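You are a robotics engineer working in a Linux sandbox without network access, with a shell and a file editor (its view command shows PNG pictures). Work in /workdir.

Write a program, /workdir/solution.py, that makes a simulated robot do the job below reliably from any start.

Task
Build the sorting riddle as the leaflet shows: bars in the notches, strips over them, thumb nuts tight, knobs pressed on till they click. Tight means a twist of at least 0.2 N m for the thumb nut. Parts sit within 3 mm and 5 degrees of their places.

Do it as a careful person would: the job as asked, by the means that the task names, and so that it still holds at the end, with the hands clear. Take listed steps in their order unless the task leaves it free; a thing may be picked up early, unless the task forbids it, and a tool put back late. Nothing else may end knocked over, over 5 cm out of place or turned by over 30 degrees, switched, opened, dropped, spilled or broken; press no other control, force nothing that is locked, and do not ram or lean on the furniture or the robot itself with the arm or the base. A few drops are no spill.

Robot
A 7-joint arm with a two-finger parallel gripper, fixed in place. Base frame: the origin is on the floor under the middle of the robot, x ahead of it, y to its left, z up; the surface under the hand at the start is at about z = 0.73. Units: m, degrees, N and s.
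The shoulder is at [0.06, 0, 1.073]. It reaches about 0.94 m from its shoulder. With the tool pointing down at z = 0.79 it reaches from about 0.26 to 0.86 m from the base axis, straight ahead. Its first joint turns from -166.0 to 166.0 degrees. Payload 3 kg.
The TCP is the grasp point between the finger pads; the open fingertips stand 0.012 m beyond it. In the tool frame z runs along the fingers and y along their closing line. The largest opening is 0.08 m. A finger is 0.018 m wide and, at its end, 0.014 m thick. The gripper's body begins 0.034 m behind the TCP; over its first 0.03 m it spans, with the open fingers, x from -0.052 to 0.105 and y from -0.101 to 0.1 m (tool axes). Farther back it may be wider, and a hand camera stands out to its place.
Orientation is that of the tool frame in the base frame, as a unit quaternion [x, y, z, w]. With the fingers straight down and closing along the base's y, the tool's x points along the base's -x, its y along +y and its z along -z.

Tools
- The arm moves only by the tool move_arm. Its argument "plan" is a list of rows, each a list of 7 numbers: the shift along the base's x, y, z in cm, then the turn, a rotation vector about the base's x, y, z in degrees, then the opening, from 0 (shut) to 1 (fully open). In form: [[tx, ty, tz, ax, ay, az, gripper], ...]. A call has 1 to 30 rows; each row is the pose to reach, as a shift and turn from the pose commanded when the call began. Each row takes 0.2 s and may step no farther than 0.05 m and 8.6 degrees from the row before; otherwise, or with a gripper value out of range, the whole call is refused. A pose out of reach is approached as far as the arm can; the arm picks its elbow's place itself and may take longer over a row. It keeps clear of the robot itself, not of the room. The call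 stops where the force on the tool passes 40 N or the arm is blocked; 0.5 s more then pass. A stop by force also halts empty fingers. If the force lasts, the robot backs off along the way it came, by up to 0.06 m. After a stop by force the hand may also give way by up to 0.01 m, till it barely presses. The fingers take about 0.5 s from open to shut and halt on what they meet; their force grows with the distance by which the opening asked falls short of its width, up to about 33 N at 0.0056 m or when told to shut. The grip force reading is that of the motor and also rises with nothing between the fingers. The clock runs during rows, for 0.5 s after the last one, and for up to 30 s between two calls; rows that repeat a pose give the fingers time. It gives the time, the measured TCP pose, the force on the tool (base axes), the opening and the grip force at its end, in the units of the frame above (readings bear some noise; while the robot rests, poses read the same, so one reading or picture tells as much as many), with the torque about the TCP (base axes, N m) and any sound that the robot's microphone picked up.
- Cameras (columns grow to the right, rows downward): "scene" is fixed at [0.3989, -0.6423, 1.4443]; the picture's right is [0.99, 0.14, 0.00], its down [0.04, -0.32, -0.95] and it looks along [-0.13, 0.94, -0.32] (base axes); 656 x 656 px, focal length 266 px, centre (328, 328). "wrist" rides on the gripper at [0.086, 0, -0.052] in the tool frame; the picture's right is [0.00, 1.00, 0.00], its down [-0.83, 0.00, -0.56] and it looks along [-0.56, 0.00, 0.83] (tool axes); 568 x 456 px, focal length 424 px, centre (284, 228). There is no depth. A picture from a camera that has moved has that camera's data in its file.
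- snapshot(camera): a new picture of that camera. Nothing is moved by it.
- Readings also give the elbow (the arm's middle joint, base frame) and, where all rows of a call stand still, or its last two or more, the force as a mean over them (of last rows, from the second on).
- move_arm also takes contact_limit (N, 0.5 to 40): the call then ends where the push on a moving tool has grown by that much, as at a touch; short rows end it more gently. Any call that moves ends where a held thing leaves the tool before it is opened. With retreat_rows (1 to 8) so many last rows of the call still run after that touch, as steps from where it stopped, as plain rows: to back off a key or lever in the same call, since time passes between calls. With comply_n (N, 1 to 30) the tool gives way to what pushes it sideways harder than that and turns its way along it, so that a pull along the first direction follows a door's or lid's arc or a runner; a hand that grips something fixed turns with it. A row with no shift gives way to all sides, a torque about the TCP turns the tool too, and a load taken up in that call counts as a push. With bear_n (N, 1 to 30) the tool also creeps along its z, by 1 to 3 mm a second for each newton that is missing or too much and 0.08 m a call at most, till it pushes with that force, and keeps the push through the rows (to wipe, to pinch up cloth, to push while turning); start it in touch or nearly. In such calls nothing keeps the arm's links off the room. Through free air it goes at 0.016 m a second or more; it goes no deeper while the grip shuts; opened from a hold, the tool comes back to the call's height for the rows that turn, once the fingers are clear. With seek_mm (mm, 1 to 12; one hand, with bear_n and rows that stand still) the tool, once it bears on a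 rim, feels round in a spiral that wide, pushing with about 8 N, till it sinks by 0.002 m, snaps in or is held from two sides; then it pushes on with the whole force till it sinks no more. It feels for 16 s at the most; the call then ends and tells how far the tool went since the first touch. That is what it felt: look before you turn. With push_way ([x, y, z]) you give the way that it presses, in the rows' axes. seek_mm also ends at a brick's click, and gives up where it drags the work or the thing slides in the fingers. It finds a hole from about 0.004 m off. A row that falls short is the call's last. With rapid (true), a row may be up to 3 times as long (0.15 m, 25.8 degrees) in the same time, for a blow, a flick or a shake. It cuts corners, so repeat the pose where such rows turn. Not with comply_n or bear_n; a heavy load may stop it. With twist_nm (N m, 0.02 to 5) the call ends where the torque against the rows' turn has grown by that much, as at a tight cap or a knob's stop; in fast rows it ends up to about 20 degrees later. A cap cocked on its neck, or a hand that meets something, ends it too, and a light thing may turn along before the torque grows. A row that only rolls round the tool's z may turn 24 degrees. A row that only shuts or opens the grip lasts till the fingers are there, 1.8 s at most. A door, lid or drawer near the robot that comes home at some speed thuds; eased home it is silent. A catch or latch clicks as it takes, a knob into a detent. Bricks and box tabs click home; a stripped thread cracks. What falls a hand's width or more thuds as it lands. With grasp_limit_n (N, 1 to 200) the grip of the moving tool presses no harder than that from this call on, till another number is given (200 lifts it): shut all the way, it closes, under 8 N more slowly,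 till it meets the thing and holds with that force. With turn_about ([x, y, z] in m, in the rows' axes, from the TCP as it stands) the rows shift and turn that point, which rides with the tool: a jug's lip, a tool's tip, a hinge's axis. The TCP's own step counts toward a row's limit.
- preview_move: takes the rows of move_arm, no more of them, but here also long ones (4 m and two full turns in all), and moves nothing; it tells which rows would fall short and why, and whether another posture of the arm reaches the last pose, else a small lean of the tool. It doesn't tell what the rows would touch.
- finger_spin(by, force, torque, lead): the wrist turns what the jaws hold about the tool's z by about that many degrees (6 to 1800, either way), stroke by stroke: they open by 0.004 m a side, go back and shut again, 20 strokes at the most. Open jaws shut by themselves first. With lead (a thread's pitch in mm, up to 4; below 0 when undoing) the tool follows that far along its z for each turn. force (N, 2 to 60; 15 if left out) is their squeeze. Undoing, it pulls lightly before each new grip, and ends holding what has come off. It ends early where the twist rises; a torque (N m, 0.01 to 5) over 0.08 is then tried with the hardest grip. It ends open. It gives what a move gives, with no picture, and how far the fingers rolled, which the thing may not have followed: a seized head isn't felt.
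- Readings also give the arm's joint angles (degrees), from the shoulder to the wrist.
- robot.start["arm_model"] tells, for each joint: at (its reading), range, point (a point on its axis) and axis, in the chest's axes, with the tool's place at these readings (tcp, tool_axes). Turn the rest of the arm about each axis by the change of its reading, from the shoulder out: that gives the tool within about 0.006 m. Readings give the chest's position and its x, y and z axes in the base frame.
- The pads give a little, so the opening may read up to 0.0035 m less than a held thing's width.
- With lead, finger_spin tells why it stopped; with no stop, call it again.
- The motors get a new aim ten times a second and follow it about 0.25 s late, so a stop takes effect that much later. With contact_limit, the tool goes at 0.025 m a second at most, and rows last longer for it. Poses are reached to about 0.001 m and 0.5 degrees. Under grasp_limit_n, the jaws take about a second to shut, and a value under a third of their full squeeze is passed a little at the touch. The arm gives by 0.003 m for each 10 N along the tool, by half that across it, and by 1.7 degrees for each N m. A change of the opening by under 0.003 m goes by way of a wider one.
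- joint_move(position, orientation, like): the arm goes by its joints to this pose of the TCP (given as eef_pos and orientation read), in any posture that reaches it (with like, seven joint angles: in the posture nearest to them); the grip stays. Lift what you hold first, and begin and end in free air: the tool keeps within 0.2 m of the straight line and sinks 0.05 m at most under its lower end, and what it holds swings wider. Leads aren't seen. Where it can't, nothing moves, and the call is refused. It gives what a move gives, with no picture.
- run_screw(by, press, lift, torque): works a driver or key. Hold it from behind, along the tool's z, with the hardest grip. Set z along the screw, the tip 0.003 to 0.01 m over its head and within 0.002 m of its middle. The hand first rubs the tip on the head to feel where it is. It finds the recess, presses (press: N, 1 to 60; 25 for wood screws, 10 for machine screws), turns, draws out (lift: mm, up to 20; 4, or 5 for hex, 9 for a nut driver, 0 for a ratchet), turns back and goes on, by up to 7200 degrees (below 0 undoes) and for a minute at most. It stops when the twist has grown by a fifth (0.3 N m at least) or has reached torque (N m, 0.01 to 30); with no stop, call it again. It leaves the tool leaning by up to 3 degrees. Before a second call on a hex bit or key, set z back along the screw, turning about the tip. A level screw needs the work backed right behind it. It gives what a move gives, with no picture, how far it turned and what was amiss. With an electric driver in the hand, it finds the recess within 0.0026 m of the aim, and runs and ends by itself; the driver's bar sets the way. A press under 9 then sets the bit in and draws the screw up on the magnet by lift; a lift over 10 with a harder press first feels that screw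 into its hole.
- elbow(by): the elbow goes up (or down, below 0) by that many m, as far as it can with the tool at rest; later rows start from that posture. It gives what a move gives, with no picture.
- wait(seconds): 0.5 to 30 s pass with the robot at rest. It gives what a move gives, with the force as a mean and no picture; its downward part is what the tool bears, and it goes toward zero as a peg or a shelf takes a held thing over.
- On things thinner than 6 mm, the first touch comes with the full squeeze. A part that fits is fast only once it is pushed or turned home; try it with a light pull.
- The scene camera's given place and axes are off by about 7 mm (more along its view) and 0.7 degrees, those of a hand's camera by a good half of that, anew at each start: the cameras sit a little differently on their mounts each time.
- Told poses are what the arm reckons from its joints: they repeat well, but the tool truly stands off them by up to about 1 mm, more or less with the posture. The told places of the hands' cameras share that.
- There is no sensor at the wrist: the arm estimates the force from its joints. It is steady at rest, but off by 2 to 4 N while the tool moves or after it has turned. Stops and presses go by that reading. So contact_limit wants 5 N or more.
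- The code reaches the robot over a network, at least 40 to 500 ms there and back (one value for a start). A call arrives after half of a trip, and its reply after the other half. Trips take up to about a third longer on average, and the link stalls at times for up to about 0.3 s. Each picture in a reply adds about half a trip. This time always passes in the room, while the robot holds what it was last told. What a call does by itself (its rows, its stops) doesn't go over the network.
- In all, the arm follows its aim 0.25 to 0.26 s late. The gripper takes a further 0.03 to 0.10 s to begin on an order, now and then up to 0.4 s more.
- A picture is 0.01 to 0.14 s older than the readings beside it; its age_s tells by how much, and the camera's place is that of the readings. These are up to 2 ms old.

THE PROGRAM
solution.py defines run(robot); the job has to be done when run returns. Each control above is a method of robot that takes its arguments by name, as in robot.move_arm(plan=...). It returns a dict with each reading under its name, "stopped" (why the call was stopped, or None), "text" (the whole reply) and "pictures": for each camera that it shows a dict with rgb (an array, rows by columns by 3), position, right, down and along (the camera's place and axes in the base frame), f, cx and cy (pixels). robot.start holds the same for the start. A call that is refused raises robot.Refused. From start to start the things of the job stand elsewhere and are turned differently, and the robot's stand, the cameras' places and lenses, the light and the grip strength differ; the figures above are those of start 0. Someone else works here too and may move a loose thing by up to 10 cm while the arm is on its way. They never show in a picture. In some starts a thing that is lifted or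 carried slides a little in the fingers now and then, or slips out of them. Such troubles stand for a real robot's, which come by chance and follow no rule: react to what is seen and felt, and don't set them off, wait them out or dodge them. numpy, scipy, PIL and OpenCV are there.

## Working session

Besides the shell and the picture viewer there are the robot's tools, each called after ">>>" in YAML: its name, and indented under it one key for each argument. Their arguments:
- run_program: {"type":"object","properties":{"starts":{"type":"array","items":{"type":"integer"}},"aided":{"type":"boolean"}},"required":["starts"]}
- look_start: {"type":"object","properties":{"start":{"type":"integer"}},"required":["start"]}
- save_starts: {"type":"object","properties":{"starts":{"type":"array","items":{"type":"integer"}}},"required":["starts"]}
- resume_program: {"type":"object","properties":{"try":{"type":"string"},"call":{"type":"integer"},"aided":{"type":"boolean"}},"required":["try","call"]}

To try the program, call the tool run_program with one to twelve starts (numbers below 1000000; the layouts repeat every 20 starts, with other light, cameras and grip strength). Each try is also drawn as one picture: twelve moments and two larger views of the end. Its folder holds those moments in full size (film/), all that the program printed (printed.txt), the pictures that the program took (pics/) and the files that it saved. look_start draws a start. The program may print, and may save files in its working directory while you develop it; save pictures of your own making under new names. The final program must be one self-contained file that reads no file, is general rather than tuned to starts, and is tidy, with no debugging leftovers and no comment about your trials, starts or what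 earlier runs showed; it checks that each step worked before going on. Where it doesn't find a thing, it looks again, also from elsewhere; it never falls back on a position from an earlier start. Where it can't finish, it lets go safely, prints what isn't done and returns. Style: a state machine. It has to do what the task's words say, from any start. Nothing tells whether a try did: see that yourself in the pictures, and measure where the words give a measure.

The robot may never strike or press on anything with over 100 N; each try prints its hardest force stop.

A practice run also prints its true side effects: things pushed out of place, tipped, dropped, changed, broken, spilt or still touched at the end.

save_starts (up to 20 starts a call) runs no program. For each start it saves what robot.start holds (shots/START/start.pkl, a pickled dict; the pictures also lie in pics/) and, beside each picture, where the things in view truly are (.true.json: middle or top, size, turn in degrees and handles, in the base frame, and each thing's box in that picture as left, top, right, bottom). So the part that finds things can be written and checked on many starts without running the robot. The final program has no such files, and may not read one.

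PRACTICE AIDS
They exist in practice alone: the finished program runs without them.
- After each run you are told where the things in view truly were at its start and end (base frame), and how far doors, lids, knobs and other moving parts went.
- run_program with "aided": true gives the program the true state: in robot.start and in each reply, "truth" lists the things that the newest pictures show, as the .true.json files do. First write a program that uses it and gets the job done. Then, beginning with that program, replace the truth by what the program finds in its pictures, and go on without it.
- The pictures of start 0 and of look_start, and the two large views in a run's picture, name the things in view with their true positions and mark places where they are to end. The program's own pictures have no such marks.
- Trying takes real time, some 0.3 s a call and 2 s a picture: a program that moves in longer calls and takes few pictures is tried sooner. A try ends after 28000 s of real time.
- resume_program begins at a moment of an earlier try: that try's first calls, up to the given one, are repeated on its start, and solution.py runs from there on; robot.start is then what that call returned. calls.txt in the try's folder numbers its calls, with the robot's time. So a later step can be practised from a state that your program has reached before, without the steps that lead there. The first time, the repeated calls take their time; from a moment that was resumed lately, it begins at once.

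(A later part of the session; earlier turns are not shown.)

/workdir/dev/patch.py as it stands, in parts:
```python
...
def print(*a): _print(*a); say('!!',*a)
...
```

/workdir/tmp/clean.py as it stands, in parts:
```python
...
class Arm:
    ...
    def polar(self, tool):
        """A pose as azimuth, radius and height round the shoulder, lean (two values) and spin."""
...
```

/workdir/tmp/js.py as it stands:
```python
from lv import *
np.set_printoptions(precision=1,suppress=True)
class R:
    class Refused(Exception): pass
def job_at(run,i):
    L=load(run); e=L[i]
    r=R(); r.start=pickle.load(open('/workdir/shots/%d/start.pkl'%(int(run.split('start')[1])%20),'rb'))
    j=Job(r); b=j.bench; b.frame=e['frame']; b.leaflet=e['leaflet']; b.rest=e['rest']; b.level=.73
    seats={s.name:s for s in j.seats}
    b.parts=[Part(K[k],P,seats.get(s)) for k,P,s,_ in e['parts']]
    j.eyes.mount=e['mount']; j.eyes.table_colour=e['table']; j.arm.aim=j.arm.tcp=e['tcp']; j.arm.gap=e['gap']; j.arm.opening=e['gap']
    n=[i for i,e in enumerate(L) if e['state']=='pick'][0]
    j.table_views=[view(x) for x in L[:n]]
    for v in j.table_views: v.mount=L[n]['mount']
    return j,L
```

```bash
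cd /workdir/tmp && python3 - <<'E'
from js import *
np.set_printoptions(precision=0,suppress=True,linewidth=150)
for run,idx in (('030_start13',[0,12,16,40,100,127,128,129,130,131,132,136,141,142,143,144]),('030_start18',[70,71,72,73,74]),('030_start0',range(119,128))):
    j,L=job_at(run,20)
    for i in idx:
        if i<len(L): e=L[i]; print(run,i,e['state'],j.arm.polar(e['tcp'])*[1,1000,1000,1,1,1],np.array(e['joints']))
E
grep -n "stop" ../runs/030_start13/trace.txt | tail -3 | cut -c1-200;  grep -n "stop" ../runs/030_start18/trace.txt | tail -2 | cut -c1-200; tail -22 ../runs/030_start0/trace.txt | cut -c1-160
```

```text
030_start13 0 survey [ -55.  550. 1169.    0.   16.    0.] [-14.  12. -46.  90.   7.  97.  -6.]
030_start13 12 survey [  95.  550. 1170.    0.   16.   -0.] [70. 10. 27. 90. -4. 97.  3.]
030_start13 16 calibrate [ 18. 609. 936.   0. -10. 180.] [   4.   17.   14.  122.   -7.   32. -175.]
030_start13 40 check_seat [ 25. 650. 815.  -0.  -0. 155.] [   2.   41.   25.  103.  -26.   41. -139.]
030_start13 100 search [-22. 582. 898.   0. -10. 180.] [ -66.   23.   42.  127.  -30.   29. -159.]
030_start13 127 search [ 23. 635. 963.  -0.  10.   1.] [ -4.  31.  33.  95. -17.  69.  10.]
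030_start13 128 search [ 32. 534. 941.   9.   5. -62.] [ -2.  12.  33. 126.   3.  49.  58.]
030_start13 129 search [ 28. 541. 941.  -9.   5.  62.] [-11.  15.  42. 123. -23.  53. -44.]
030_start13 130 search [ 31. 572. 941.   0. -10. 180.] [ -33.   24.   64.  127.  -36.   37. -155.]
030_start13 131 search [  95.  550. 1170.    0.   16.    0.] [-35. -15. 123.  90.  10.  98.  -8.]
030_start13 132 search [  83.  500. 1171.   -0.   28.   -0.] [-44. -15. 118.  91.   9. 110.  -9.]
030_start13 136 search [  33.  500. 1170.    0.   28.    0.] [-84. -24. 103.  90.  16. 111. -16.]
030_start13 141 search [ -30.  550. 1171.   -0.   16.    0.] [-146.  -31.   97.   89.   25.  102.  -20.]
030_start13 142 search [ -42.  500. 1171.    0.   28.   -0.] [-157.  -31.   96.   90.   21.  113.  -21.]
030_start13 143 search [ 23. 635. 963.   0.  10.   1.] [-105.  -52.  110.   93.   47.   82.  -28.]
030_start13 144 search [ 18. 706. 963. -10.  -1.  95.] [-118.  -51.  122.   85.   35.   66. -112.]
030_start18 70 search [ -6. 607. 934.   9.   5. -62.] [-126.  -65.   97.  104.   71.   88.   22.]
030_start18 71 search [-10. 603. 933.  -9.   5.  61.] [-125.  -60.  102.  106.   52.   72.  -91.]
030_start18 72 search [ -9. 641. 934.   0. -10. 180.] [-135.  -37.  122.  112.   46.   44. -209.]
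030_start18 73 search [ -5. 389. 977. -10.  -2.  99.] [-136.   28.  133.  153.  -38.   53.  -68.]
030_start18 74 search [  5. 322. 976.   0.  10.  -0.] [-133.   36.  136.  158.  -26.   63.   22.]
030_start0 119 search [ 43. 767. 917.   0.   0. -63.] [-102.  -75.  105.   60.   70.   85.   40.]
030_start0 120 search [ 39. 783. 923.  -9.   5.  61.] [-120.  -78.  112.   34.   56.   92.  -71.]
030_start0 121 search [ 41. 807. 922.  -0. -10. 180.] [-109.  -69.  119.   59.   60.   68. -200.]
030_start0 122 search [ 40. 785. 936.   0. -10. 180.] [-104.  -65.  118.   69.   60.   67. -204.]
030_start0 123 search [ 39. 761. 936.  -9.   5.  61.] [-109.  -75.  106.   53.   58.   89.  -78.]
030_start0 124 search [ 41. 758. 937.   9.   5. -61.] [-110.  -73.  107.   55.   73.   94.   38.]
030_start0 125 search [ 32. 710. 950.   9.   5. -61.] [-107.  -70.  101.   74.   73.   94.   31.]
030_start0 126 search [ 29. 712. 950.  -9.   5.  61.] [-105.  -68.  104.   75.   55.   84.  -85.]
030_start0 127 search [ 31. 737. 951.  -0. -10. 180.] [-106.  -54.  119.   85.   54.   61. -206.]
441: 1208    stop r 13: touch ['heard: snap'] [702.1 179.2 794.6] F [ 1.   0.3 -0.9] gap 0.0262
447: 1220    stop r 11: touch [] [701.8 178.8 812.2] F [-2.5  0.4  1.6] gap 0.0
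473: 1303    stop r 10: touch [] [701.1 278.5 802.6] F [-0.5  0.3  1.5] gap 0.0
202:  527    stop r 7: touch [] [534.6  79.5 799.2] F [-0.5 -0.6 -3. ] gap 0.0255
222:  608    stop r 8: touch [] [ 702.9 -120.4  797.4] F [-0.1  1.1  2.2] gap 0.0269
 1296    identify thumb nut v144 n3 [734.2 311.2 729.1] tilt 132 0.38
 1296    identify thumb nut v144 n3 [538.5 524.3 780.6] tilt 29 0.48
 1296 !!  examine v144 NONE in frame [  17.1 -162.1   40.6] [('err', array([112.9,  -2.8, -17.6]), 'tilt', 0)]
 1296 !!  examine v144 NONE in frame [   8.8 -139.4   54.6] [('err', array([102.9, -24.8,  -3.6]), 'tilt', 0)]
 1296 !!  examine v144 NONE in frame [-102.3  -69.2   68.6] [('err', array([-10.1, -12.8,  10.4]), 'tilt', 0)]
 1296 !! thumb nut 4: there is no clear path
 1296 recover thumb nut 4 t1232
 1321 search thumb nut 4 t1247
 1321 !! thumb nut 4: there is no place to look from
 1321 recover thumb nut 4 t1253
 1329 search thumb nut 4 t1256
 1329 !! thumb nut 4: there is no place to look from
 1329 recover thumb nut 4 t1262
 1336 search thumb nut 4 t1265
 1336 !! thumb nut 4: there is no place to look from
 1336 recover thumb nut 4 t1270
 1342 search thumb nut 4 t1273
 1342 !! thumb nut 4: there is no place to look from
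 1342 recover thumb nut 4 t1279
 1350 search thumb nut 4 t1282
 1350 !! thumb nut 4: there is no place to look from
 1358 !! Gave up: there is no place to look from. Not done: thumb nut 4.
```

```bash
cd /workdir && wc -l src/*.py && cat dev/b.sh && cat src/10_head.py src/20_geometry.py src/30_arm.py
```

```text
   32 src/10_head.py
   96 src/20_geometry.py
  151 src/30_arm.py
  171 src/40_camera.py
  201 src/50_shapes.py
  137 src/60_eyes.py
  183 src/70_bench.py
  563 src/80_job.py
 1534 total
#!/bin/bash
# b.sh [clean | extra python line]
cd /workdir
cat src/*.py > tmp/clean.py
if [ "$1" = clean ]; then cat src/*.py > solution.py; else (cat src/*.py dev/patch.py; echo "$1") > solution.py; fi
python3 -c "import solution"
"""Builds the sorting riddle: bars, clamp strips, thumb nuts, knobs.

The hand camera sweeps the table and is calibrated against the riddle frame. Each part
is then found by its colour, measured by fitting its outline, gripped in a way that is in
reach and clear of its neighbours, measured again in the fingers, fitted and checked.

Poses are 4 x 4 matrices; lengths are in m and angles in degrees, unless mm are named.
"""
import itertools
from collections import Counter
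from dataclasses import dataclass
from typing import Callable, NamedTuple, Optional

import cv2
import numpy as np
from scipy.optimize import least_squares
from scipy.spatial.transform import Rotation

MM = 0.001
TABLE_Z = 0.73
MAX_GAP = 0.08
FINGERTIP = 12 * MM     # how far the fingertips stand beyond the TCP


class Trouble(Exception):
    """A step went wrong in a way that a fresh look and another attempt may mend."""


class GiveUp(Exception):
    """The job cannot be finished."""


# ---------------------------------------------------------------- geometry

def pose(position=(0, 0, 0), rotation=np.eye(3)):
    matrix = np.eye(4)
    matrix[:3, :3], matrix[:3, 3] = rotation, position
    return matrix


def shift(x=0.0, y=0.0, z=0.0):
    return pose((x, y, z))


def turn(x=0.0, y=0.0, z=0.0):
    """The turn by a rotation vector."""
    return pose(rotation=Rotation.from_rotvec([x, y, z], degrees=True).as_matrix())


def inverse(matrix):
    rotation = matrix[:3, :3].T
    return pose(-rotation @ matrix[:3, 3], rotation)


def apply(matrix, points):
    return np.asarray(points) @ matrix[:3, :3].T + matrix[:3, 3]


def rotation_vector(matrix):
    return Rotation.from_matrix(matrix[:3, :3]).as_rotvec(degrees=True)


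def difference(start, end):
    """The shift and the turn, in the base's axes, from one pose to another."""
    return end[:3, 3] - start[:3, 3], rotation_vector(end @ inverse(start))


def displaced(start, offset, rotation=(0, 0, 0)):
    """A pose shifted and turned on the spot, in the base's axes."""
    return pose(start[:3, 3] + offset, turn(*rotation)[:3, :3] @ start[:3, :3])


def raised(start, height):
    return shift(z=height) @ start


def heading(vector):
    return np.degrees(np.arctan2(vector[1], vector[0]))


def unit(vectors):
    return vectors / np.linalg.norm(vectors, axis=-1, keepdims=True)


def distance(a, b):
    """The distance between two poses."""
    return np.linalg.norm(a[:3, 3] - b[:3, 3])


def tilt(matrix):
    """How far a pose's z axis leans from the upright."""
    return np.degrees(np.arccos(np.clip(matrix[2, 2], -1, 1)))


def boxes(*corners):
    """Boxes as an array of lowest and highest corners, from opposite corners in mm."""
    return np.sort(np.array(corners, float), axis=1) * MM


def skin(solid, spacing):
    """Points all over the faces of boxes."""
    faces = []
    for low, high in solid:
        grid = np.stack(np.meshgrid(*[np.linspace(a, b, int((b - a) / spacing) + 2)
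                                      for a, b in zip(low, high)]), -1).reshape(-1, 3)
        faces.append(grid[((grid == low) | (grid == high)).any(1)])
    return np.vstack(faces)


def gap_to(points, solid, enough):
    """The least distance from points to boxes, or enough if it is more than that."""
    near = ((points > solid[:, 0].min(0) - enough) & (points < solid[:, 1].max(0) + enough)).all(1)
    outside = np.maximum(solid[:, 0] - points[near, None], points[near, None] - solid[:, 1])
    return np.linalg.norm(outside.clip(0), axis=2).min(initial=enough)


def hidden(points, eye, solid, margin):
    """Which points lie behind one of the boxes, grown by the margin, seen from the eye."""
    ray = (eye - points)[:, None] + 1e-12
    a = (solid[:, 0] - margin - points[:, None]) / ray
    b = (solid[:, 1] + margin - points[:, None]) / ray
    enter, leave = np.minimum(a, b).max(2), np.maximum(a, b).min(2)
    return ((enter < leave) & (leave > 0) & (enter < 1)).any(1)


DOWN = turn(y=180)


# ---------------------------------------------------------------- the arm

def finger_boxes(gap):
    """The fingers in the tool's axes; they grow thicker towards the palm."""
    inner = gap / 2 / MM
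    return boxes(*[((-width, side * inner, front), (width, side * (inner + thickness), back))
                   for side in (1, -1)
                   for width, thickness, front, back in ((9, 14.5, 12, -6), (10, 21, -6, -16), (11, 27, -16, -34))])


HAND_SKIN = np.vstack([
    skin(boxes(((-19, -98, -33), (19, 98, -40)),          # palm
               ((-22, -103, -41), (22, 103, -55)),
               ((-26, -103, -58), (26, 103, -67)),
               ((-54, -19, -43), (-30, 19, -84)),         # box on its back
               ((78, -15, -45), (97, 15, -54)),           # camera
               ((67, -15, -55), (107, 15, -85)),
               ((30, -5, -66), (66, 5, -96))), 10 * MM),  # its stalk
    skin(boxes(((-33, -103, -76), (33, 103, -115)),       # back of the palm
               ((-35, -95, -115), (35, 50, -160)),        # last link
               ((-50, -50, -108), (50, 50, -160)),
               ((-60, -60, -170), (60, 60, -260))), 25 * MM)])
WRIST_SKIN = 0.075 * unit(skin(boxes(((-1, -1, -1), (1, 1, 1))), 0.4 * MM))


class Arm:
    """Moves the tool to poses, and keeps track of the pose last commanded."""

    ROWS_PER_CALL = 24
    ROW_TURN = 8.0
    SPIN_RANGE = (-100.0, 196.0)
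    MOST_LEAN = 50.5
    EASY_STRETCH, FULL_STRETCH = 0.700, 0.716

    def __init__(self, robot):
        self.robot = robot
        self.shoulder = np.add(robot.start["chest position"], robot.start["arm_model"]["point"][0])
        self.heard = ""
        self.read(robot.start)
        self.aim = self.tcp
        self.opening = min(self.gap, MAX_GAP)

    def read(self, reply):
        self.reply = reply
        self.tcp = pose(reply["eef_pos"], Rotation.from_quat(reply["orientation"]).as_matrix())
        self.gap = reply["finger_gap"]
        self.force = np.array(reply.get("mean force", reply["ft_force"]))
        self.heard += "".join(line for line in reply.get("text", "").splitlines() if line.startswith("heard"))

    def follow(self, path, openings=None, **options):
        """Runs through poses a row apart. Returns why it stopped early, or None."""
        steps = list(zip(path, openings or [self.opening] * len(path)))
        for first in range(0, len(steps), self.ROWS_PER_CALL):
            plan = []
            for target, self.opening in steps[first:first + self.ROWS_PER_CALL]:
                offset, rotation = difference(self.aim, target)
                plan.append([float(value) for value in (*offset * 100, *rotation, self.opening / MAX_GAP)])
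            self.read(self.robot.move_arm(plan=plan, **options))
            if stopped := self.reply["stopped"]:
                if "contact_limit" not in options:
                    self.rest()
                self.aim = self.tcp
                return stopped
            self.aim = target
        return None

    def line(self, start, end, step):
        offset, rotation = difference(start, end)
        count = int(max(np.linalg.norm(offset) / step, np.linalg.norm(rotation) / self.ROW_TURN)) + 1
        return [displaced(start, offset * k / count, rotation * k / count) for k in range(1, count + 1)]

    def move(self, target, step=0.02, **options):
        return self.follow(self.line(self.aim, target, step), **options)

    def grip(self, gap, **options):
        return self.follow([self.aim], [gap], **options)

    def rest(self):
        self.read(self.robot.wait(seconds=0.5))

    def settle(self, target):
        """Goes to a pose and trims the aim till the tool reads as being there."""
        self.move(target, step=0.01)
        for _ in range(3):
            offset, rotation = difference(self.tcp, target)
            if np.linalg.norm(offset[:2]) < 0.3 * MM and np.linalg.norm(rotation) < 0.2:
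                break
            self.move(displaced(self.aim, 0.7 * offset, 0.7 * rotation))

    def touch(self, target, expected, force=8):
        """Goes down till it touches. A touch above the expected height is made sure of with more force."""
        if self.move(target, step=1.5 * MM, contact_limit=5) and self.tcp[2, 3] > expected:
            self.move(target, step=1 * MM, contact_limit=force)

    def seek(self):
        """Feels round for the way on to a stud or peg that the held part bears on; comes back if there is none."""
        start = self.aim
        self.read(self.robot.move_arm(plan=[[0.0] * 7] * 3, bear_n=6, seek_mm=3, push_way=[0.0, 0.0, -1.0]))
        self.aim = self.tcp
        if not self.reply["stopped"]:
            self.move(raised(start, self.tcp[2, 3] - start[2, 3]), step=1 * MM)

    def polar(self, tool):
        """A pose as azimuth, radius and height round the shoulder, lean (two values) and spin."""
        reach = tool[:3, 3] - self.shoulder
        azimuth = heading(reach)
        local = turn(z=-azimuth) @ tool @ DOWN
        axis = np.cross([0, 0, 1], local[:3, 2])
        lean = axis / max(np.linalg.norm(axis), 1e-9) * tilt(local)
        least = np.mean(self.SPIN_RANGE) - 180
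        spin = (heading((turn(*-lean) @ local)[:3, 0]) - least) % 360 + least
        return np.array([azimuth, np.hypot(*reach[:2]), tool[2, 3], lean[0], lean[1], spin])

    def from_polar(self, azimuth, radius, height, lean_x=0.0, lean_y=0.0, spin=0.0):
        return (shift(*self.shoulder[:2]) @ turn(z=azimuth) @ shift(radius, 0, height)
                @ turn(lean_x, lean_y) @ turn(z=spin) @ DOWN)

    def spin(self, tool):
        return self.polar(tool)[5]

    def arc(self, start, end, inward, step):
        """A path round the shoulder, bowed in towards it, on which the wrist stays within its range."""
        a, b = self.polar(start), self.polar(end)

        def at(share):
            return self.from_polar(*(a + (b - a) * share - [0, inward * np.sin(np.pi * share), 0, 0, 0, 0]))

        steps = [difference(at(k / 8), at((k + 1) / 8)) for k in range(8)]
        rows = 8 * max(max(np.linalg.norm(o) / step, np.linalg.norm(r) / self.ROW_TURN) for o, r in steps)
        return [at(share) for share in np.linspace(0, 1, int(rows) + 2)[1:]]

    def wrist(self, tool):
        """Where the wrist joint is for a pose of the tool."""
        flange, axis = apply(tool, [0, 0, -0.207]), tool[:3, 2]
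        inward = self.shoulder - flange
        return flange + 0.088 * unit(inward - axis * (inward @ axis))

    def stretch(self, tool):
        return np.linalg.norm(self.wrist(tool) - self.shoulder)

    def reaches(self, tool):
        low, high = self.SPIN_RANGE
        return (0.2 < self.stretch(tool) < self.FULL_STRETCH and tilt(tool @ DOWN) < self.MOST_LEAN
                and low < self.spin(tool) < high)

    def body(self, tool, gap):
        """Points on the fingers, the hand and the wrist."""
        hand = np.vstack([skin(finger_boxes(gap), 4 * MM), HAND_SKIN])
        return np.vstack([apply(tool, hand), self.wrist(tool) + WRIST_SKIN])
```

```bash
cd /workdir && cat src/70_bench.py
```

```text
# ---------------------------------------------------------------- planning

class Bench:
    """What is known of the things on the table."""

    def __init__(self):
        self.frame = self.leaflet = self.rest = None
        self.level = TABLE_Z
        self.parts = []

    def loose(self, kind):
        return [part for part in self.parts if part.kind is kind and part.seat is None]

    def follow_frame(self):
        for part in self.parts:
            if part.seat:
                part.pose = raised(self.frame @ part.seat.place, part.rise)

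    def fixtures(self):
        things = ((self.frame, FRAME_SOLID), (self.leaflet, LEAFLET_SOLID), (self.rest, REST_SOLID))
        return [thing for thing in things if thing[0] is not None]

    def solids(self, but=None):
        return self.fixtures() + [(part.pose, part.kind.solid) for part in self.parts if part is not but]

    def clearance(self, points, but=None, enough=0.02):
        """How near points come to any thing but one part."""
        return min([enough] + [gap_to(apply(inverse(where), points), solid, enough)
                               for where, solid in self.solids(but)])


class Grip(NamedTuple):
    """A way to take a part: the part's pose is first turned round in itself, then the tool goes to hold."""
    part: Part
    around: np.ndarray
    hold: np.ndarray
    jaws: float

    @property
    def tool(self):
        return self.part.pose @ self.around @ self.hold


def ways_to_hold(kind):
    """Cost, turn of the part in itself, the tool's pose on it and how much higher it goes, cheapest first."""
    ways = []
    if kind.long:
        # Off the middle, so that the camera sees the part's near end.
        rolls = (0, 7, -7, 13, -13, 19, -19) if kind is BAR else (0, 180)
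        for flip, offset, roll, pitch in itertools.product(
                (0, 180), (66, 57, 48, 39, 30, 24, 18, 12, 6), rolls, (0, 10, -10, -20)):
            ways.append(((66 - offset) / 7 + abs(pitch), turn(z=flip) @ turn(x=roll),
                         shift(offset * MM - kind.size[0] / 2) @ turn(y=pitch) @ DOWN @ shift(z=-kind.depth), 0))
    else:
        leans = (0, 10, -10, 20, -20, 28, -28, 34, 40, *range(45, 181, 5), *range(-35, -180, -5))
        for spin, lean, high in itertools.product(range(0, 360, 15), leans, (0, 5)):
            ways.append((12 * bool(lean or high) + abs(lean) / 5 + max(abs(lean - 8) - 37, 0) + high, turn(z=spin),
                         shift(z=kind.depth - 5 * MM) @ turn(y=lean) @ DOWN @ shift(z=-5 * MM), high * MM))
    return sorted(ways, key=lambda way: way[0])


class Planner:
    """Chooses grips, poses and paths that are in reach and keep clear of things."""

    BEST_SPIN = 120.0

    def __init__(self, arm, bench):
        self.arm, self.bench = arm, bench
        self.failed_poses = []

    def strain(self, tool, jaws, part):
        """The cost of having the tool at a pose; infinite if it is out of reach or touches something."""
        if not self.arm.reaches(tool):
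            return np.inf
        body = self.arm.body(tool, jaws)
        clearance = self.bench.clearance(body, part)
        if clearance < 0.8 * MM or body[:, 2].min() < self.bench.level:
            return np.inf
        failures = sum(distance(tool, pose_) < 6 * MM and np.linalg.norm(difference(tool, pose_)[1]) < 25
                       for pose_ in self.failed_poses)
        return (max(self.arm.stretch(tool) - self.arm.EASY_STRETCH, 0) / (1.5 * MM)
                + max(3.5 * MM - clearance, 0) / (0.2 * MM) + max(10 * MM - clearance, 0) / (4 * MM)
                + abs(self.arm.spin(tool) - self.BEST_SPIN) / 100 + 8 * failures)

    def grip(self, parts):
        """The best grip on any of some parts, or None."""
        best, least = None, np.inf
        for cost, around, hold, high in ways_to_hold(parts[0].kind):
            for part, (spare, extra) in itertools.product(parts, ((12 * MM, 0), (7 * MM, 2), (4 * MM, 7))):
                grip = Grip(part, around, hold, part.kind.size[1] + spare)
                tool = grip.tool
                price = cost + extra + 20 * abs(tool[2, 1]) + np.linalg.norm(tool[:3, 3] - self.arm.shoulder)
                if price >= least or abs(tool[2, 1]) > 0.45 or tilt(tool @ DOWN) > self.arm.MOST_LEAN:
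                    continue
                tips = apply(tool, skin(finger_boxes(grip.jaws), 1.0))[:, 2].min()
                lifted = raised(tool, max(self.bench.level + 1.3 * MM - tips, high))
                price += self.strain(lifted, grip.jaws, part)
                if price < least:
                    best, least = grip._replace(hold=inverse(part.pose @ around) @ lifted), price
        return best

    def clearing_grip(self, parts):
        """A grip on a loose part that has to be set aside before one of some parts can be taken, or None."""
        stock = self.bench.parts
        pairs = [(part, other) for part in parts for other in stock
                 if other is not part and other.seat is None and distance(part.pose, other.pose) < 0.25]
        for part, other in sorted(pairs, key=lambda pair: distance(pair[0].pose, pair[1].pose)):
            self.bench.parts = [thing for thing in stock if thing is not other]
            freed = self.grip([part])
            self.bench.parts = stock
            if freed and (grip := self.grip([other])):
                return grip
        return None

    def turn_at_seat(self, seat, part, held):
        """The best of the turns in which a held part fits its seat, or None."""
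        def cost(around):
            tool = raised(self.bench.frame @ seat.place @ around @ inverse(held), 0.6 * seat.kind.hover)
            return self.strain(tool, part.kind.size[1] + 12 * MM, part)

        best = min((turn(z=angle) for angle in range(0, 360, 180 if seat.kind.long else 15)), key=cost)
        return best if np.isfinite(cost(best)) else None

    def free_places(self, part, held, jaws):
        """Poses to set a held part down in: as upright as the hand can lean, then near and roomy."""
        kind, spots = part.kind, []
        for spot in part.pose[:2, 3] + np.mgrid[-13:14, -13:14].reshape(2, -1).T * 0.03:
            reach = spot - self.arm.shoulder[:2]
            if 0.4 < np.linalg.norm(reach) < 0.72:
                yaw = heading(part.pose[:, 0]) + heading(reach) - self.arm.polar(part.pose)[0]
                place = shift(*spot, self.bench.level) @ turn(z=yaw)
                room = self.bench.clearance(apply(place, skin(kind.solid, 0.02)), part, enough=0.13)
                if room > 0.03:
                    spots.append((distance(place, part.pose) - 4 * room, place))
        spots = [place for _, place in sorted(spots, key=lambda entry: entry[0])[:60]]
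        for lean in (0,) if kind.long else (0, 7, -7, 14, -14, 20, -20, 90, -90, 100, -100, 108, -108):
            posture = turn(y=lean)
            posture[2, 3] = -apply(posture, skin(kind.solid, 1.0))[:, 2].min()
            for spot in spots:
                places = [spot @ turn(z=yaw) @ posture for yaw in range(0, 360, 180 if kind.long else 30)]
                strains = [self.strain(place @ inverse(held), jaws, part) for place in places]
                if np.isfinite(min(strains)):
                    yield places[np.argmin(strains)]

    def route(self, target, part=None, held=None):
        """The lowest clear path to a pose: up, round the shoulder and down. None if there is none."""
        start, jaws = self.arm.aim, max(self.arm.gap, self.arm.opening)
        load = np.empty((0, 3)) if held is None else apply(held, skin(part.kind.solid, 6 * MM))

        def clear(tool):
            points = np.vstack([self.arm.body(tool, jaws), apply(tool, load)])
            return (self.arm.stretch(tool) < self.arm.FULL_STRETCH and points[:, 2].min() > self.bench.level + 0.011
                    and self.bench.clearance(points, None if held is None else part) > 0.011)

        for rise, inward in itertools.product((0, 0.012, 0.025, 0.04, 0.06, 0.08, 0.11, 0.15, 0.2), (0, 0.06, 0.14)):
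            height = max(start[2, 3], target[2, 3]) + rise
            up, over = raised(start, height - start[2, 3]), raised(target, height - target[2, 3])
            if all(clear(tool) for tool in [up, *self.arm.arc(up, over, inward, 0.015)]):
                across = self.arm.arc(up, over, inward, 0.035 if held is None else 0.025)
                return self.arm.line(start, up, 0.025) + across + self.arm.line(over, target, 0.025)
        return None

    def viewpoint(self, point, spin, mount, away):
        """A pose of the tool that the arm can get to, from which the camera looks at a point, or None."""
        for aside, lean in itertools.product((0, -30, 30, -60, -120), (10, 0, 20, -12, 30)):
            tool = turn(z=heading(point - self.arm.shoulder) + spin + aside) @ turn(y=lean) @ DOWN
            tool = pose(point, (tool @ mount)[:3, :3]) @ shift(z=-away) @ inverse(mount)
            if self.arm.reaches(tool) and self.bench.clearance(self.arm.body(tool, MAX_GAP)) > 0.015 and self.route(tool):
                return tool
        return None

    def stroke_range(self, tool, jaws, part):
        """How far the tool may roll back and on from a pose, in whole rows of a stroke."""
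        def room(step):
            rows, spin = 0, self.arm.spin(tool)
            while -85 < spin - step * (rows + 1) < 180 and self.bench.clearance(
                    self.arm.body(tool @ turn(z=step * (rows + 1)), jaws), part) > 6 * MM:
                rows += 1
            return rows

        return room(-STROKE_ROW), room(STROKE_ROW)
```

```bash
cd /workdir && sed -n 1,300p src/80_job.py
```

```text
# ---------------------------------------------------------------- the job

STROKE_ROW = 22.5           # the roll of the wrist in one row of a stroke
THREAD_PITCH = 1 * MM
THREAD_LENGTH = 6.2 * MM    # from where a nut's thread takes to where it is seated
RUNNING_GRIP = 27           # N; the pads then slip on a seated nut before they strain anything
TIGHT_TWIST = 0.28          # N m, with a margin over the 0.2 that count as tight
FULL_GRIP = 200


class Job:
    """A state machine: each state is a method that returns the next state."""

    MOST_TROUBLES = 8       # for any one seat
    MOST_PICKS = 24

    def __init__(self, robot):
        self.arm = Arm(robot)
        self.eyes = Eyes(self.arm)
        self.bench = Bench()
        self.planner = Planner(self.arm, self.bench)
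        self.seats = riddle_seats()
        self.table_views = []
        self.seat = None        # the seat being worked on
        self.part = None        # the part being worked with
        self.grip = None        # the grip planned on it
        self.held = None        # its pose in the tool's axes, while it is in the fingers
        self.around = None      # its turn in the seat
        self.troubles, self.picks = Counter(), Counter()

    def run(self):
        state = self.survey
        try:
            while state is not None:
                try:
                    state = state()
                except (Trouble, self.arm.robot.Refused) as trouble:
                    self.note(trouble)
                    state = self.recover
            print("The riddle is built.")
        except GiveUp as reason:
            self.let_go()
            print(f"Gave up: {reason}. Not done: {', '.join(seat.name for seat in self.open_seats())}.")

    def note(self, trouble):
        print(f"{self.seat.name if self.seat else 'survey'}: {trouble}")
        self.troubles[self.seat] += 1
        if self.troubles[self.seat] > self.MOST_TROUBLES:
            raise GiveUp(trouble)

    def open_seats(self):
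        filled = [part.seat for part in self.bench.parts]
        return [seat for seat in self.seats if seat not in filled]

    # ---- states: getting to know the table

    def survey(self):
        self.table_views = self.sweep(again=bool(self.troubles))
        self.eyes.learn_table_colour(self.table_views)
        found = self.eyes.sightings(self.table_views, FRAME_PATTERN, [TABLE_Z + FRAME_TOP], least=0.45)
        if not found:
            raise Trouble("the frame is not to be seen")
        self.bench.frame = raised(found[0], -FRAME_TOP)
        self.find_leaflet(self.table_views)
        return self.calibrate

    def calibrate(self):
        middle = apply(self.bench.frame, [0, 0, FRAME_TOP])
        views = self.look_round(middle, (-80, 10, 100, 180), 0.26)
        near = [view for view in self.table_views if view.shows(middle[None], (), 0.01)[0]]
        self.bench.frame, share = self.eyes.calibrate(views + near, self.bench.frame)
        if len(views) < 3 or share < 0.6:
            raise Trouble("the pictures of the frame do not agree")
        self.bench.level = self.bench.frame[2, 3]
        self.table_views += views
        for view in self.table_views:
            view.mount = self.eyes.mount
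        self.find_leaflet(self.table_views)
        return self.take_stock

    def take_stock(self):
        for kind in (BAR, STRIP, NUT, KNOB):
            count = sum(seat.kind is kind for seat in self.seats)
            height = self.bench.level + kind.size[2] / 2 + (REST_HEIGHT if kind is BAR else 0)
            self.bench.parts += [Part(kind, found) for found in self.spot(kind, self.table_views, height, count)]
        bars = [part.pose for part in self.bench.loose(BAR)]
        if bars:
            x, y, _ = np.mean([bar[:3, 3] for bar in bars], axis=0)
            self.bench.rest = shift(x, y, self.bench.level) @ turn(z=heading(bars[0][:, 0]))
        return self.choose

    # ---- states: fitting one part

    def choose(self):
        waiting = self.open_seats()
        if not waiting:
            return self.inspect
        self.seat, self.part = waiting[0], None
        loose = self.bench.loose(self.seat.kind)
        if not loose:
            return self.search
        self.picks[self.seat] += 1
        if self.picks[self.seat] > self.MOST_PICKS:
            raise GiveUp("the part cannot be taken up properly")
        self.grip = self.planner.grip(loose) or self.planner.clearing_grip(loose)
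        self.part = self.grip.part if self.grip else loose[0]
        if self.grip is None:
            raise Trouble("no grip is in reach and clear")
        return self.pick

    def pick(self):
        grip, part = self.grip, self.part
        planned = grip.tool
        self.arm.opening = grip.jaws
        self.travel(raised(planned, 0.03))
        part.pose, share = measure([self.eyes.look()], part.kind, part.pose, self.lying_spread(part.kind),
                                   self.bench.solids(but=part))
        if share < 0.45:
            self.planner.failed_poses.append(planned)
            raise Trouble("the part is not where it was")
        if distance(grip.tool, planned) > 4 * MM:
            return self.choose
        self.arm.move(raised(grip.tool, 0.02))
        if self.arm.move(grip.tool, step=0.005, contact_limit=7) and distance(self.arm.tcp, grip.tool) > 2 * MM:
            self.planner.failed_poses.append(grip.tool)
            raise Trouble("the fingers met something on the way down")
        self.held = inverse(self.arm.tcp) @ part.pose @ grip.around
        self.held[1, 3] = 0
        self.arm.grip(0, grasp_limit_n=FULL_GRIP)
        self.check_hold()
        return self.carry if self.is_fit_for_seat() and tilt(part.pose) < 4 else self.park

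    def park(self):
        """Sets the part down in a free place, to be taken again with a plain grip."""
        self.part.pose = self.arm.tcp @ self.held
        place = next(filter(self.is_bare_table, self.planner.free_places(self.part, self.held, self.release_gap())), None)
        if place is None:
            raise GiveUp("there is no free place to set the part down")
        self.travel(raised(place @ inverse(self.held), 0.012))
        self.gauge_hold(self.eyes.look())
        tool = place @ inverse(self.held)
        self.arm.move(raised(tool, 0.008))
        self.arm.touch(raised(tool, -0.004), tool[2, 3] + 2 * MM)
        self.release()
        self.part.pose = place
        return self.choose if tilt(place) < 1 else self.search

    def carry(self):
        self.around = self.planner.turn_at_seat(self.seat, self.part, self.held)
        if self.around is None:
            return self.park
        self.travel(self.over_seat(self.seat.kind.hover))
        return self.line_up

    def line_up(self):
        """Measures the held part and the frame in one picture, and brings the one over the other."""
        for _ in range(3):
            view = self.eyes.look()
            self.gauge_hold(view)
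            self.gauge_frame([view])
            offset, rotation = difference(self.arm.tcp, self.over_seat(self.seat.kind.hover))
            if np.linalg.norm(offset) < 2.5 * MM and np.linalg.norm(rotation) < 1.2:
                break
            self.arm.move(raised(self.arm.aim, max(offset[2], 0) + 0.003))
            self.arm.move(self.over_seat(self.seat.kind.hover))
        self.arm.settle(self.over_seat(self.seat.kind.hover - 4 * MM))
        self.check_hold()
        return {BAR.name: self.lay_bar, STRIP.name: self.lay_strip,
                NUT.name: self.start_nut, KNOB.name: self.press_knob}[self.seat.kind.name]

    def lay_bar(self):
        """The fingers come to rest on the neighbours, and the bar drops into its notches from there."""
        if self.lower(2 * MM) > 13 * MM:
            raise Trouble("the bar met something above its notches")
        self.arm.move(raised(self.arm.aim, 1 * MM))
        self.release()
        return self.check_seat

    def lay_strip(self):
        self.thread_on(12 * MM)
        if self.height_over_seat() > 2.5 * MM and self.lower(-2 * MM) > 2.5 * MM:
            raise Trouble("the strip did not go right down")
        self.release()
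        return self.check_seat

    def start_nut(self):
        self.thread_on(THREAD_LENGTH + 2.3 * MM)
        axis = pose((self.arm.tcp @ self.held)[:3, 3])
        start = self.arm.aim
        self.arm.follow([raised(axis @ turn(z=-angle) @ inverse(axis) @ start, -THREAD_PITCH * angle / 360)
                         for angle in np.arange(7.5, 91, 7.5)])
        self.check_hold()
        self.part.rise = min(self.height_over_seat(), THREAD_LENGTH)
        self.part.pose, self.part.seat, self.held = axis, self.seat, None
        return self.tighten

    def tighten(self):
        """Runs the nut down stroke by stroke, till it stands up to a measured twist."""
        nut, jaws = self.part, self.release_gap()
        seated = (self.bench.frame @ nut.seat.place)[:3, 3]
        seated[:2] += (nut.pose[:2, 3] - seated[:2]).clip(-1 * MM, 1 * MM)
        to_go = 360 * nut.rise / THREAD_PITCH
        middle = shift(z=NUT.depth) @ shift(*seated) @ turn(z=heading(self.arm.aim[:, 0]) + 180) @ DOWN
        back, on = self.planner.stroke_range(raised(middle, THREAD_LENGTH), jaws, nut)
        rows = np.arange(-back, min(on, 10 - back) + 1) * STROKE_ROW
        if len(rows) < 5:
            raise GiveUp("there is no room to turn the nut")

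        def at(angle, left):
            return raised(middle, 0.5 * MM + THREAD_PITCH * max(left, 0) / 360) @ turn(z=angle)

        def roll(begin, end):
            count = int(np.ceil(abs(begin - end) / STROKE_ROW - 0.01))
            return [at(angle, to_go) for angle in np.linspace(begin, end, count + 1)]

        def check(stopped):
            if stopped or not self.grips(NUT):
                raise Trouble(f"the nut could not be turned ({stopped or 'the fingers missed it'})")

        self.arm.grip(jaws)
        self.arm.move(at(0, to_go), step=0.01)
        angle = 0
        while not nut.tight:
            if to_go < -1500:
                raise Trouble("the nut does not come tight")
            back = roll(angle, rows[0]) + [at(rows[0], to_go)]
            on = [at(row, to_go - row + rows[0]) for row in rows]
            check(self.arm.follow(back + on, [jaws] * len(back) + [0] * len(on), grasp_limit_n=RUNNING_GRIP))
            angle, to_go = rows[-1], to_go - (rows[-1] - rows[0])
            nut.rise = THREAD_PITCH * max(to_go, 0) / 360
            if to_go < 0:
                back = roll(angle, angle - 66)
                self.arm.follow(back, [jaws] * len(back))
                on = [at(row, 0) for row in angle + np.arange(-66, 1, 3)]
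                stopped = self.arm.follow(on, [0] * len(on), grasp_limit_n=FULL_GRIP, twist_nm=TIGHT_TWIST)
                nut.tight = "torque grew" in (stopped or "")
                check(None if nut.tight else stopped)
        self.release()
        return self.check_seat

    def press_knob(self):
        self.arm.heard = ""
        self.thread_on(6 * MM)
        for force in (14, 26):
            if "snap" not in self.arm.heard and "click" not in self.arm.heard:
                self.arm.move(raised(self.arm.aim, -0.012), step=0.001, contact_limit=force)
        if "snap" not in self.arm.heard and "click" not in self.arm.heard:
            raise Trouble("the knob did not click")
        self.release()
        return self.check_seat

    def check_seat(self):
        self.part.seat = self.seat
        views = [self.eyes.look()]
        self.gauge_frame(views)
        if not self.is_in_seat(self.part, views) and self.missing([self.part]):
            self.part.seat = None
            raise Trouble("it is not in its place")
        return self.feel_top

    def feel_top(self):
        """Feels with the shut fingertips whether the part is right down."""
        kind = self.seat.kind
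        top = self.bench.frame @ self.seat.place @ shift(z=kind.size[2] / 2 + FINGERTIP)
        tool = self.fingertip_pose(top)
        self.travel(raised(tool, 0.016 + self.part.rise))
        self.arm.move(raised(tool, 0.012 + self.part.rise))
        self.arm.touch(raised(tool, -0.008), top[2, 3] + 2.5 * MM + self.part.rise, force=20 if kind is KNOB else 8)
        excess = self.arm.tcp[2, 3] - top[2, 3]
        self.arm.move(raised(tool, 0.03))
        if excess < 2.5 * MM and (kind is not NUT or self.part.tight):
            return self.choose
        if kind is NUT and excess < THREAD_LENGTH + 2.5 * MM:
            if self.part.tight:
                self.note("it is stuck too high on its stud")
            self.part.rise, self.part.tight = max(excess - 0.7 * MM, 0), False
            return self.tighten
        self.note(f"it stands {excess / MM:.1f} mm too high")
        if kind is BAR and self.troubles[self.seat] % 3:
            return self.nudge_bar
        self.part.seat = None
        return self.search

    def nudge_bar(self):
        """Sweeps a fingertip over both end walls, to push the bar off the one that it lies on."""
        for side in (1, -1):
            place = self.bench.frame @ self.seat.place
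            start = self.fingertip_pose(place @ shift(side * 126 * MM, 0, 7 * MM + FINGERTIP))
            self.travel(raised(start, 0.025))
            self.arm.move(start, step=0.004, contact_limit=7)
            self.arm.move(displaced(start, -side * 14.7 * MM * place[:3, 0]), step=0.001, contact_limit=8)
            self.arm.move(raised(start, 0.03))
        return self.feel_top

    def inspect(self):
        """A last look at the whole riddle, which also leaves the hand well clear of it."""
        for part in self.missing([part for part in self.bench.parts if part.seat]):
            self.seat, self.part, part.seat = part.seat, part, None
            raise Trouble("it is no longer in its place")
        return None
```

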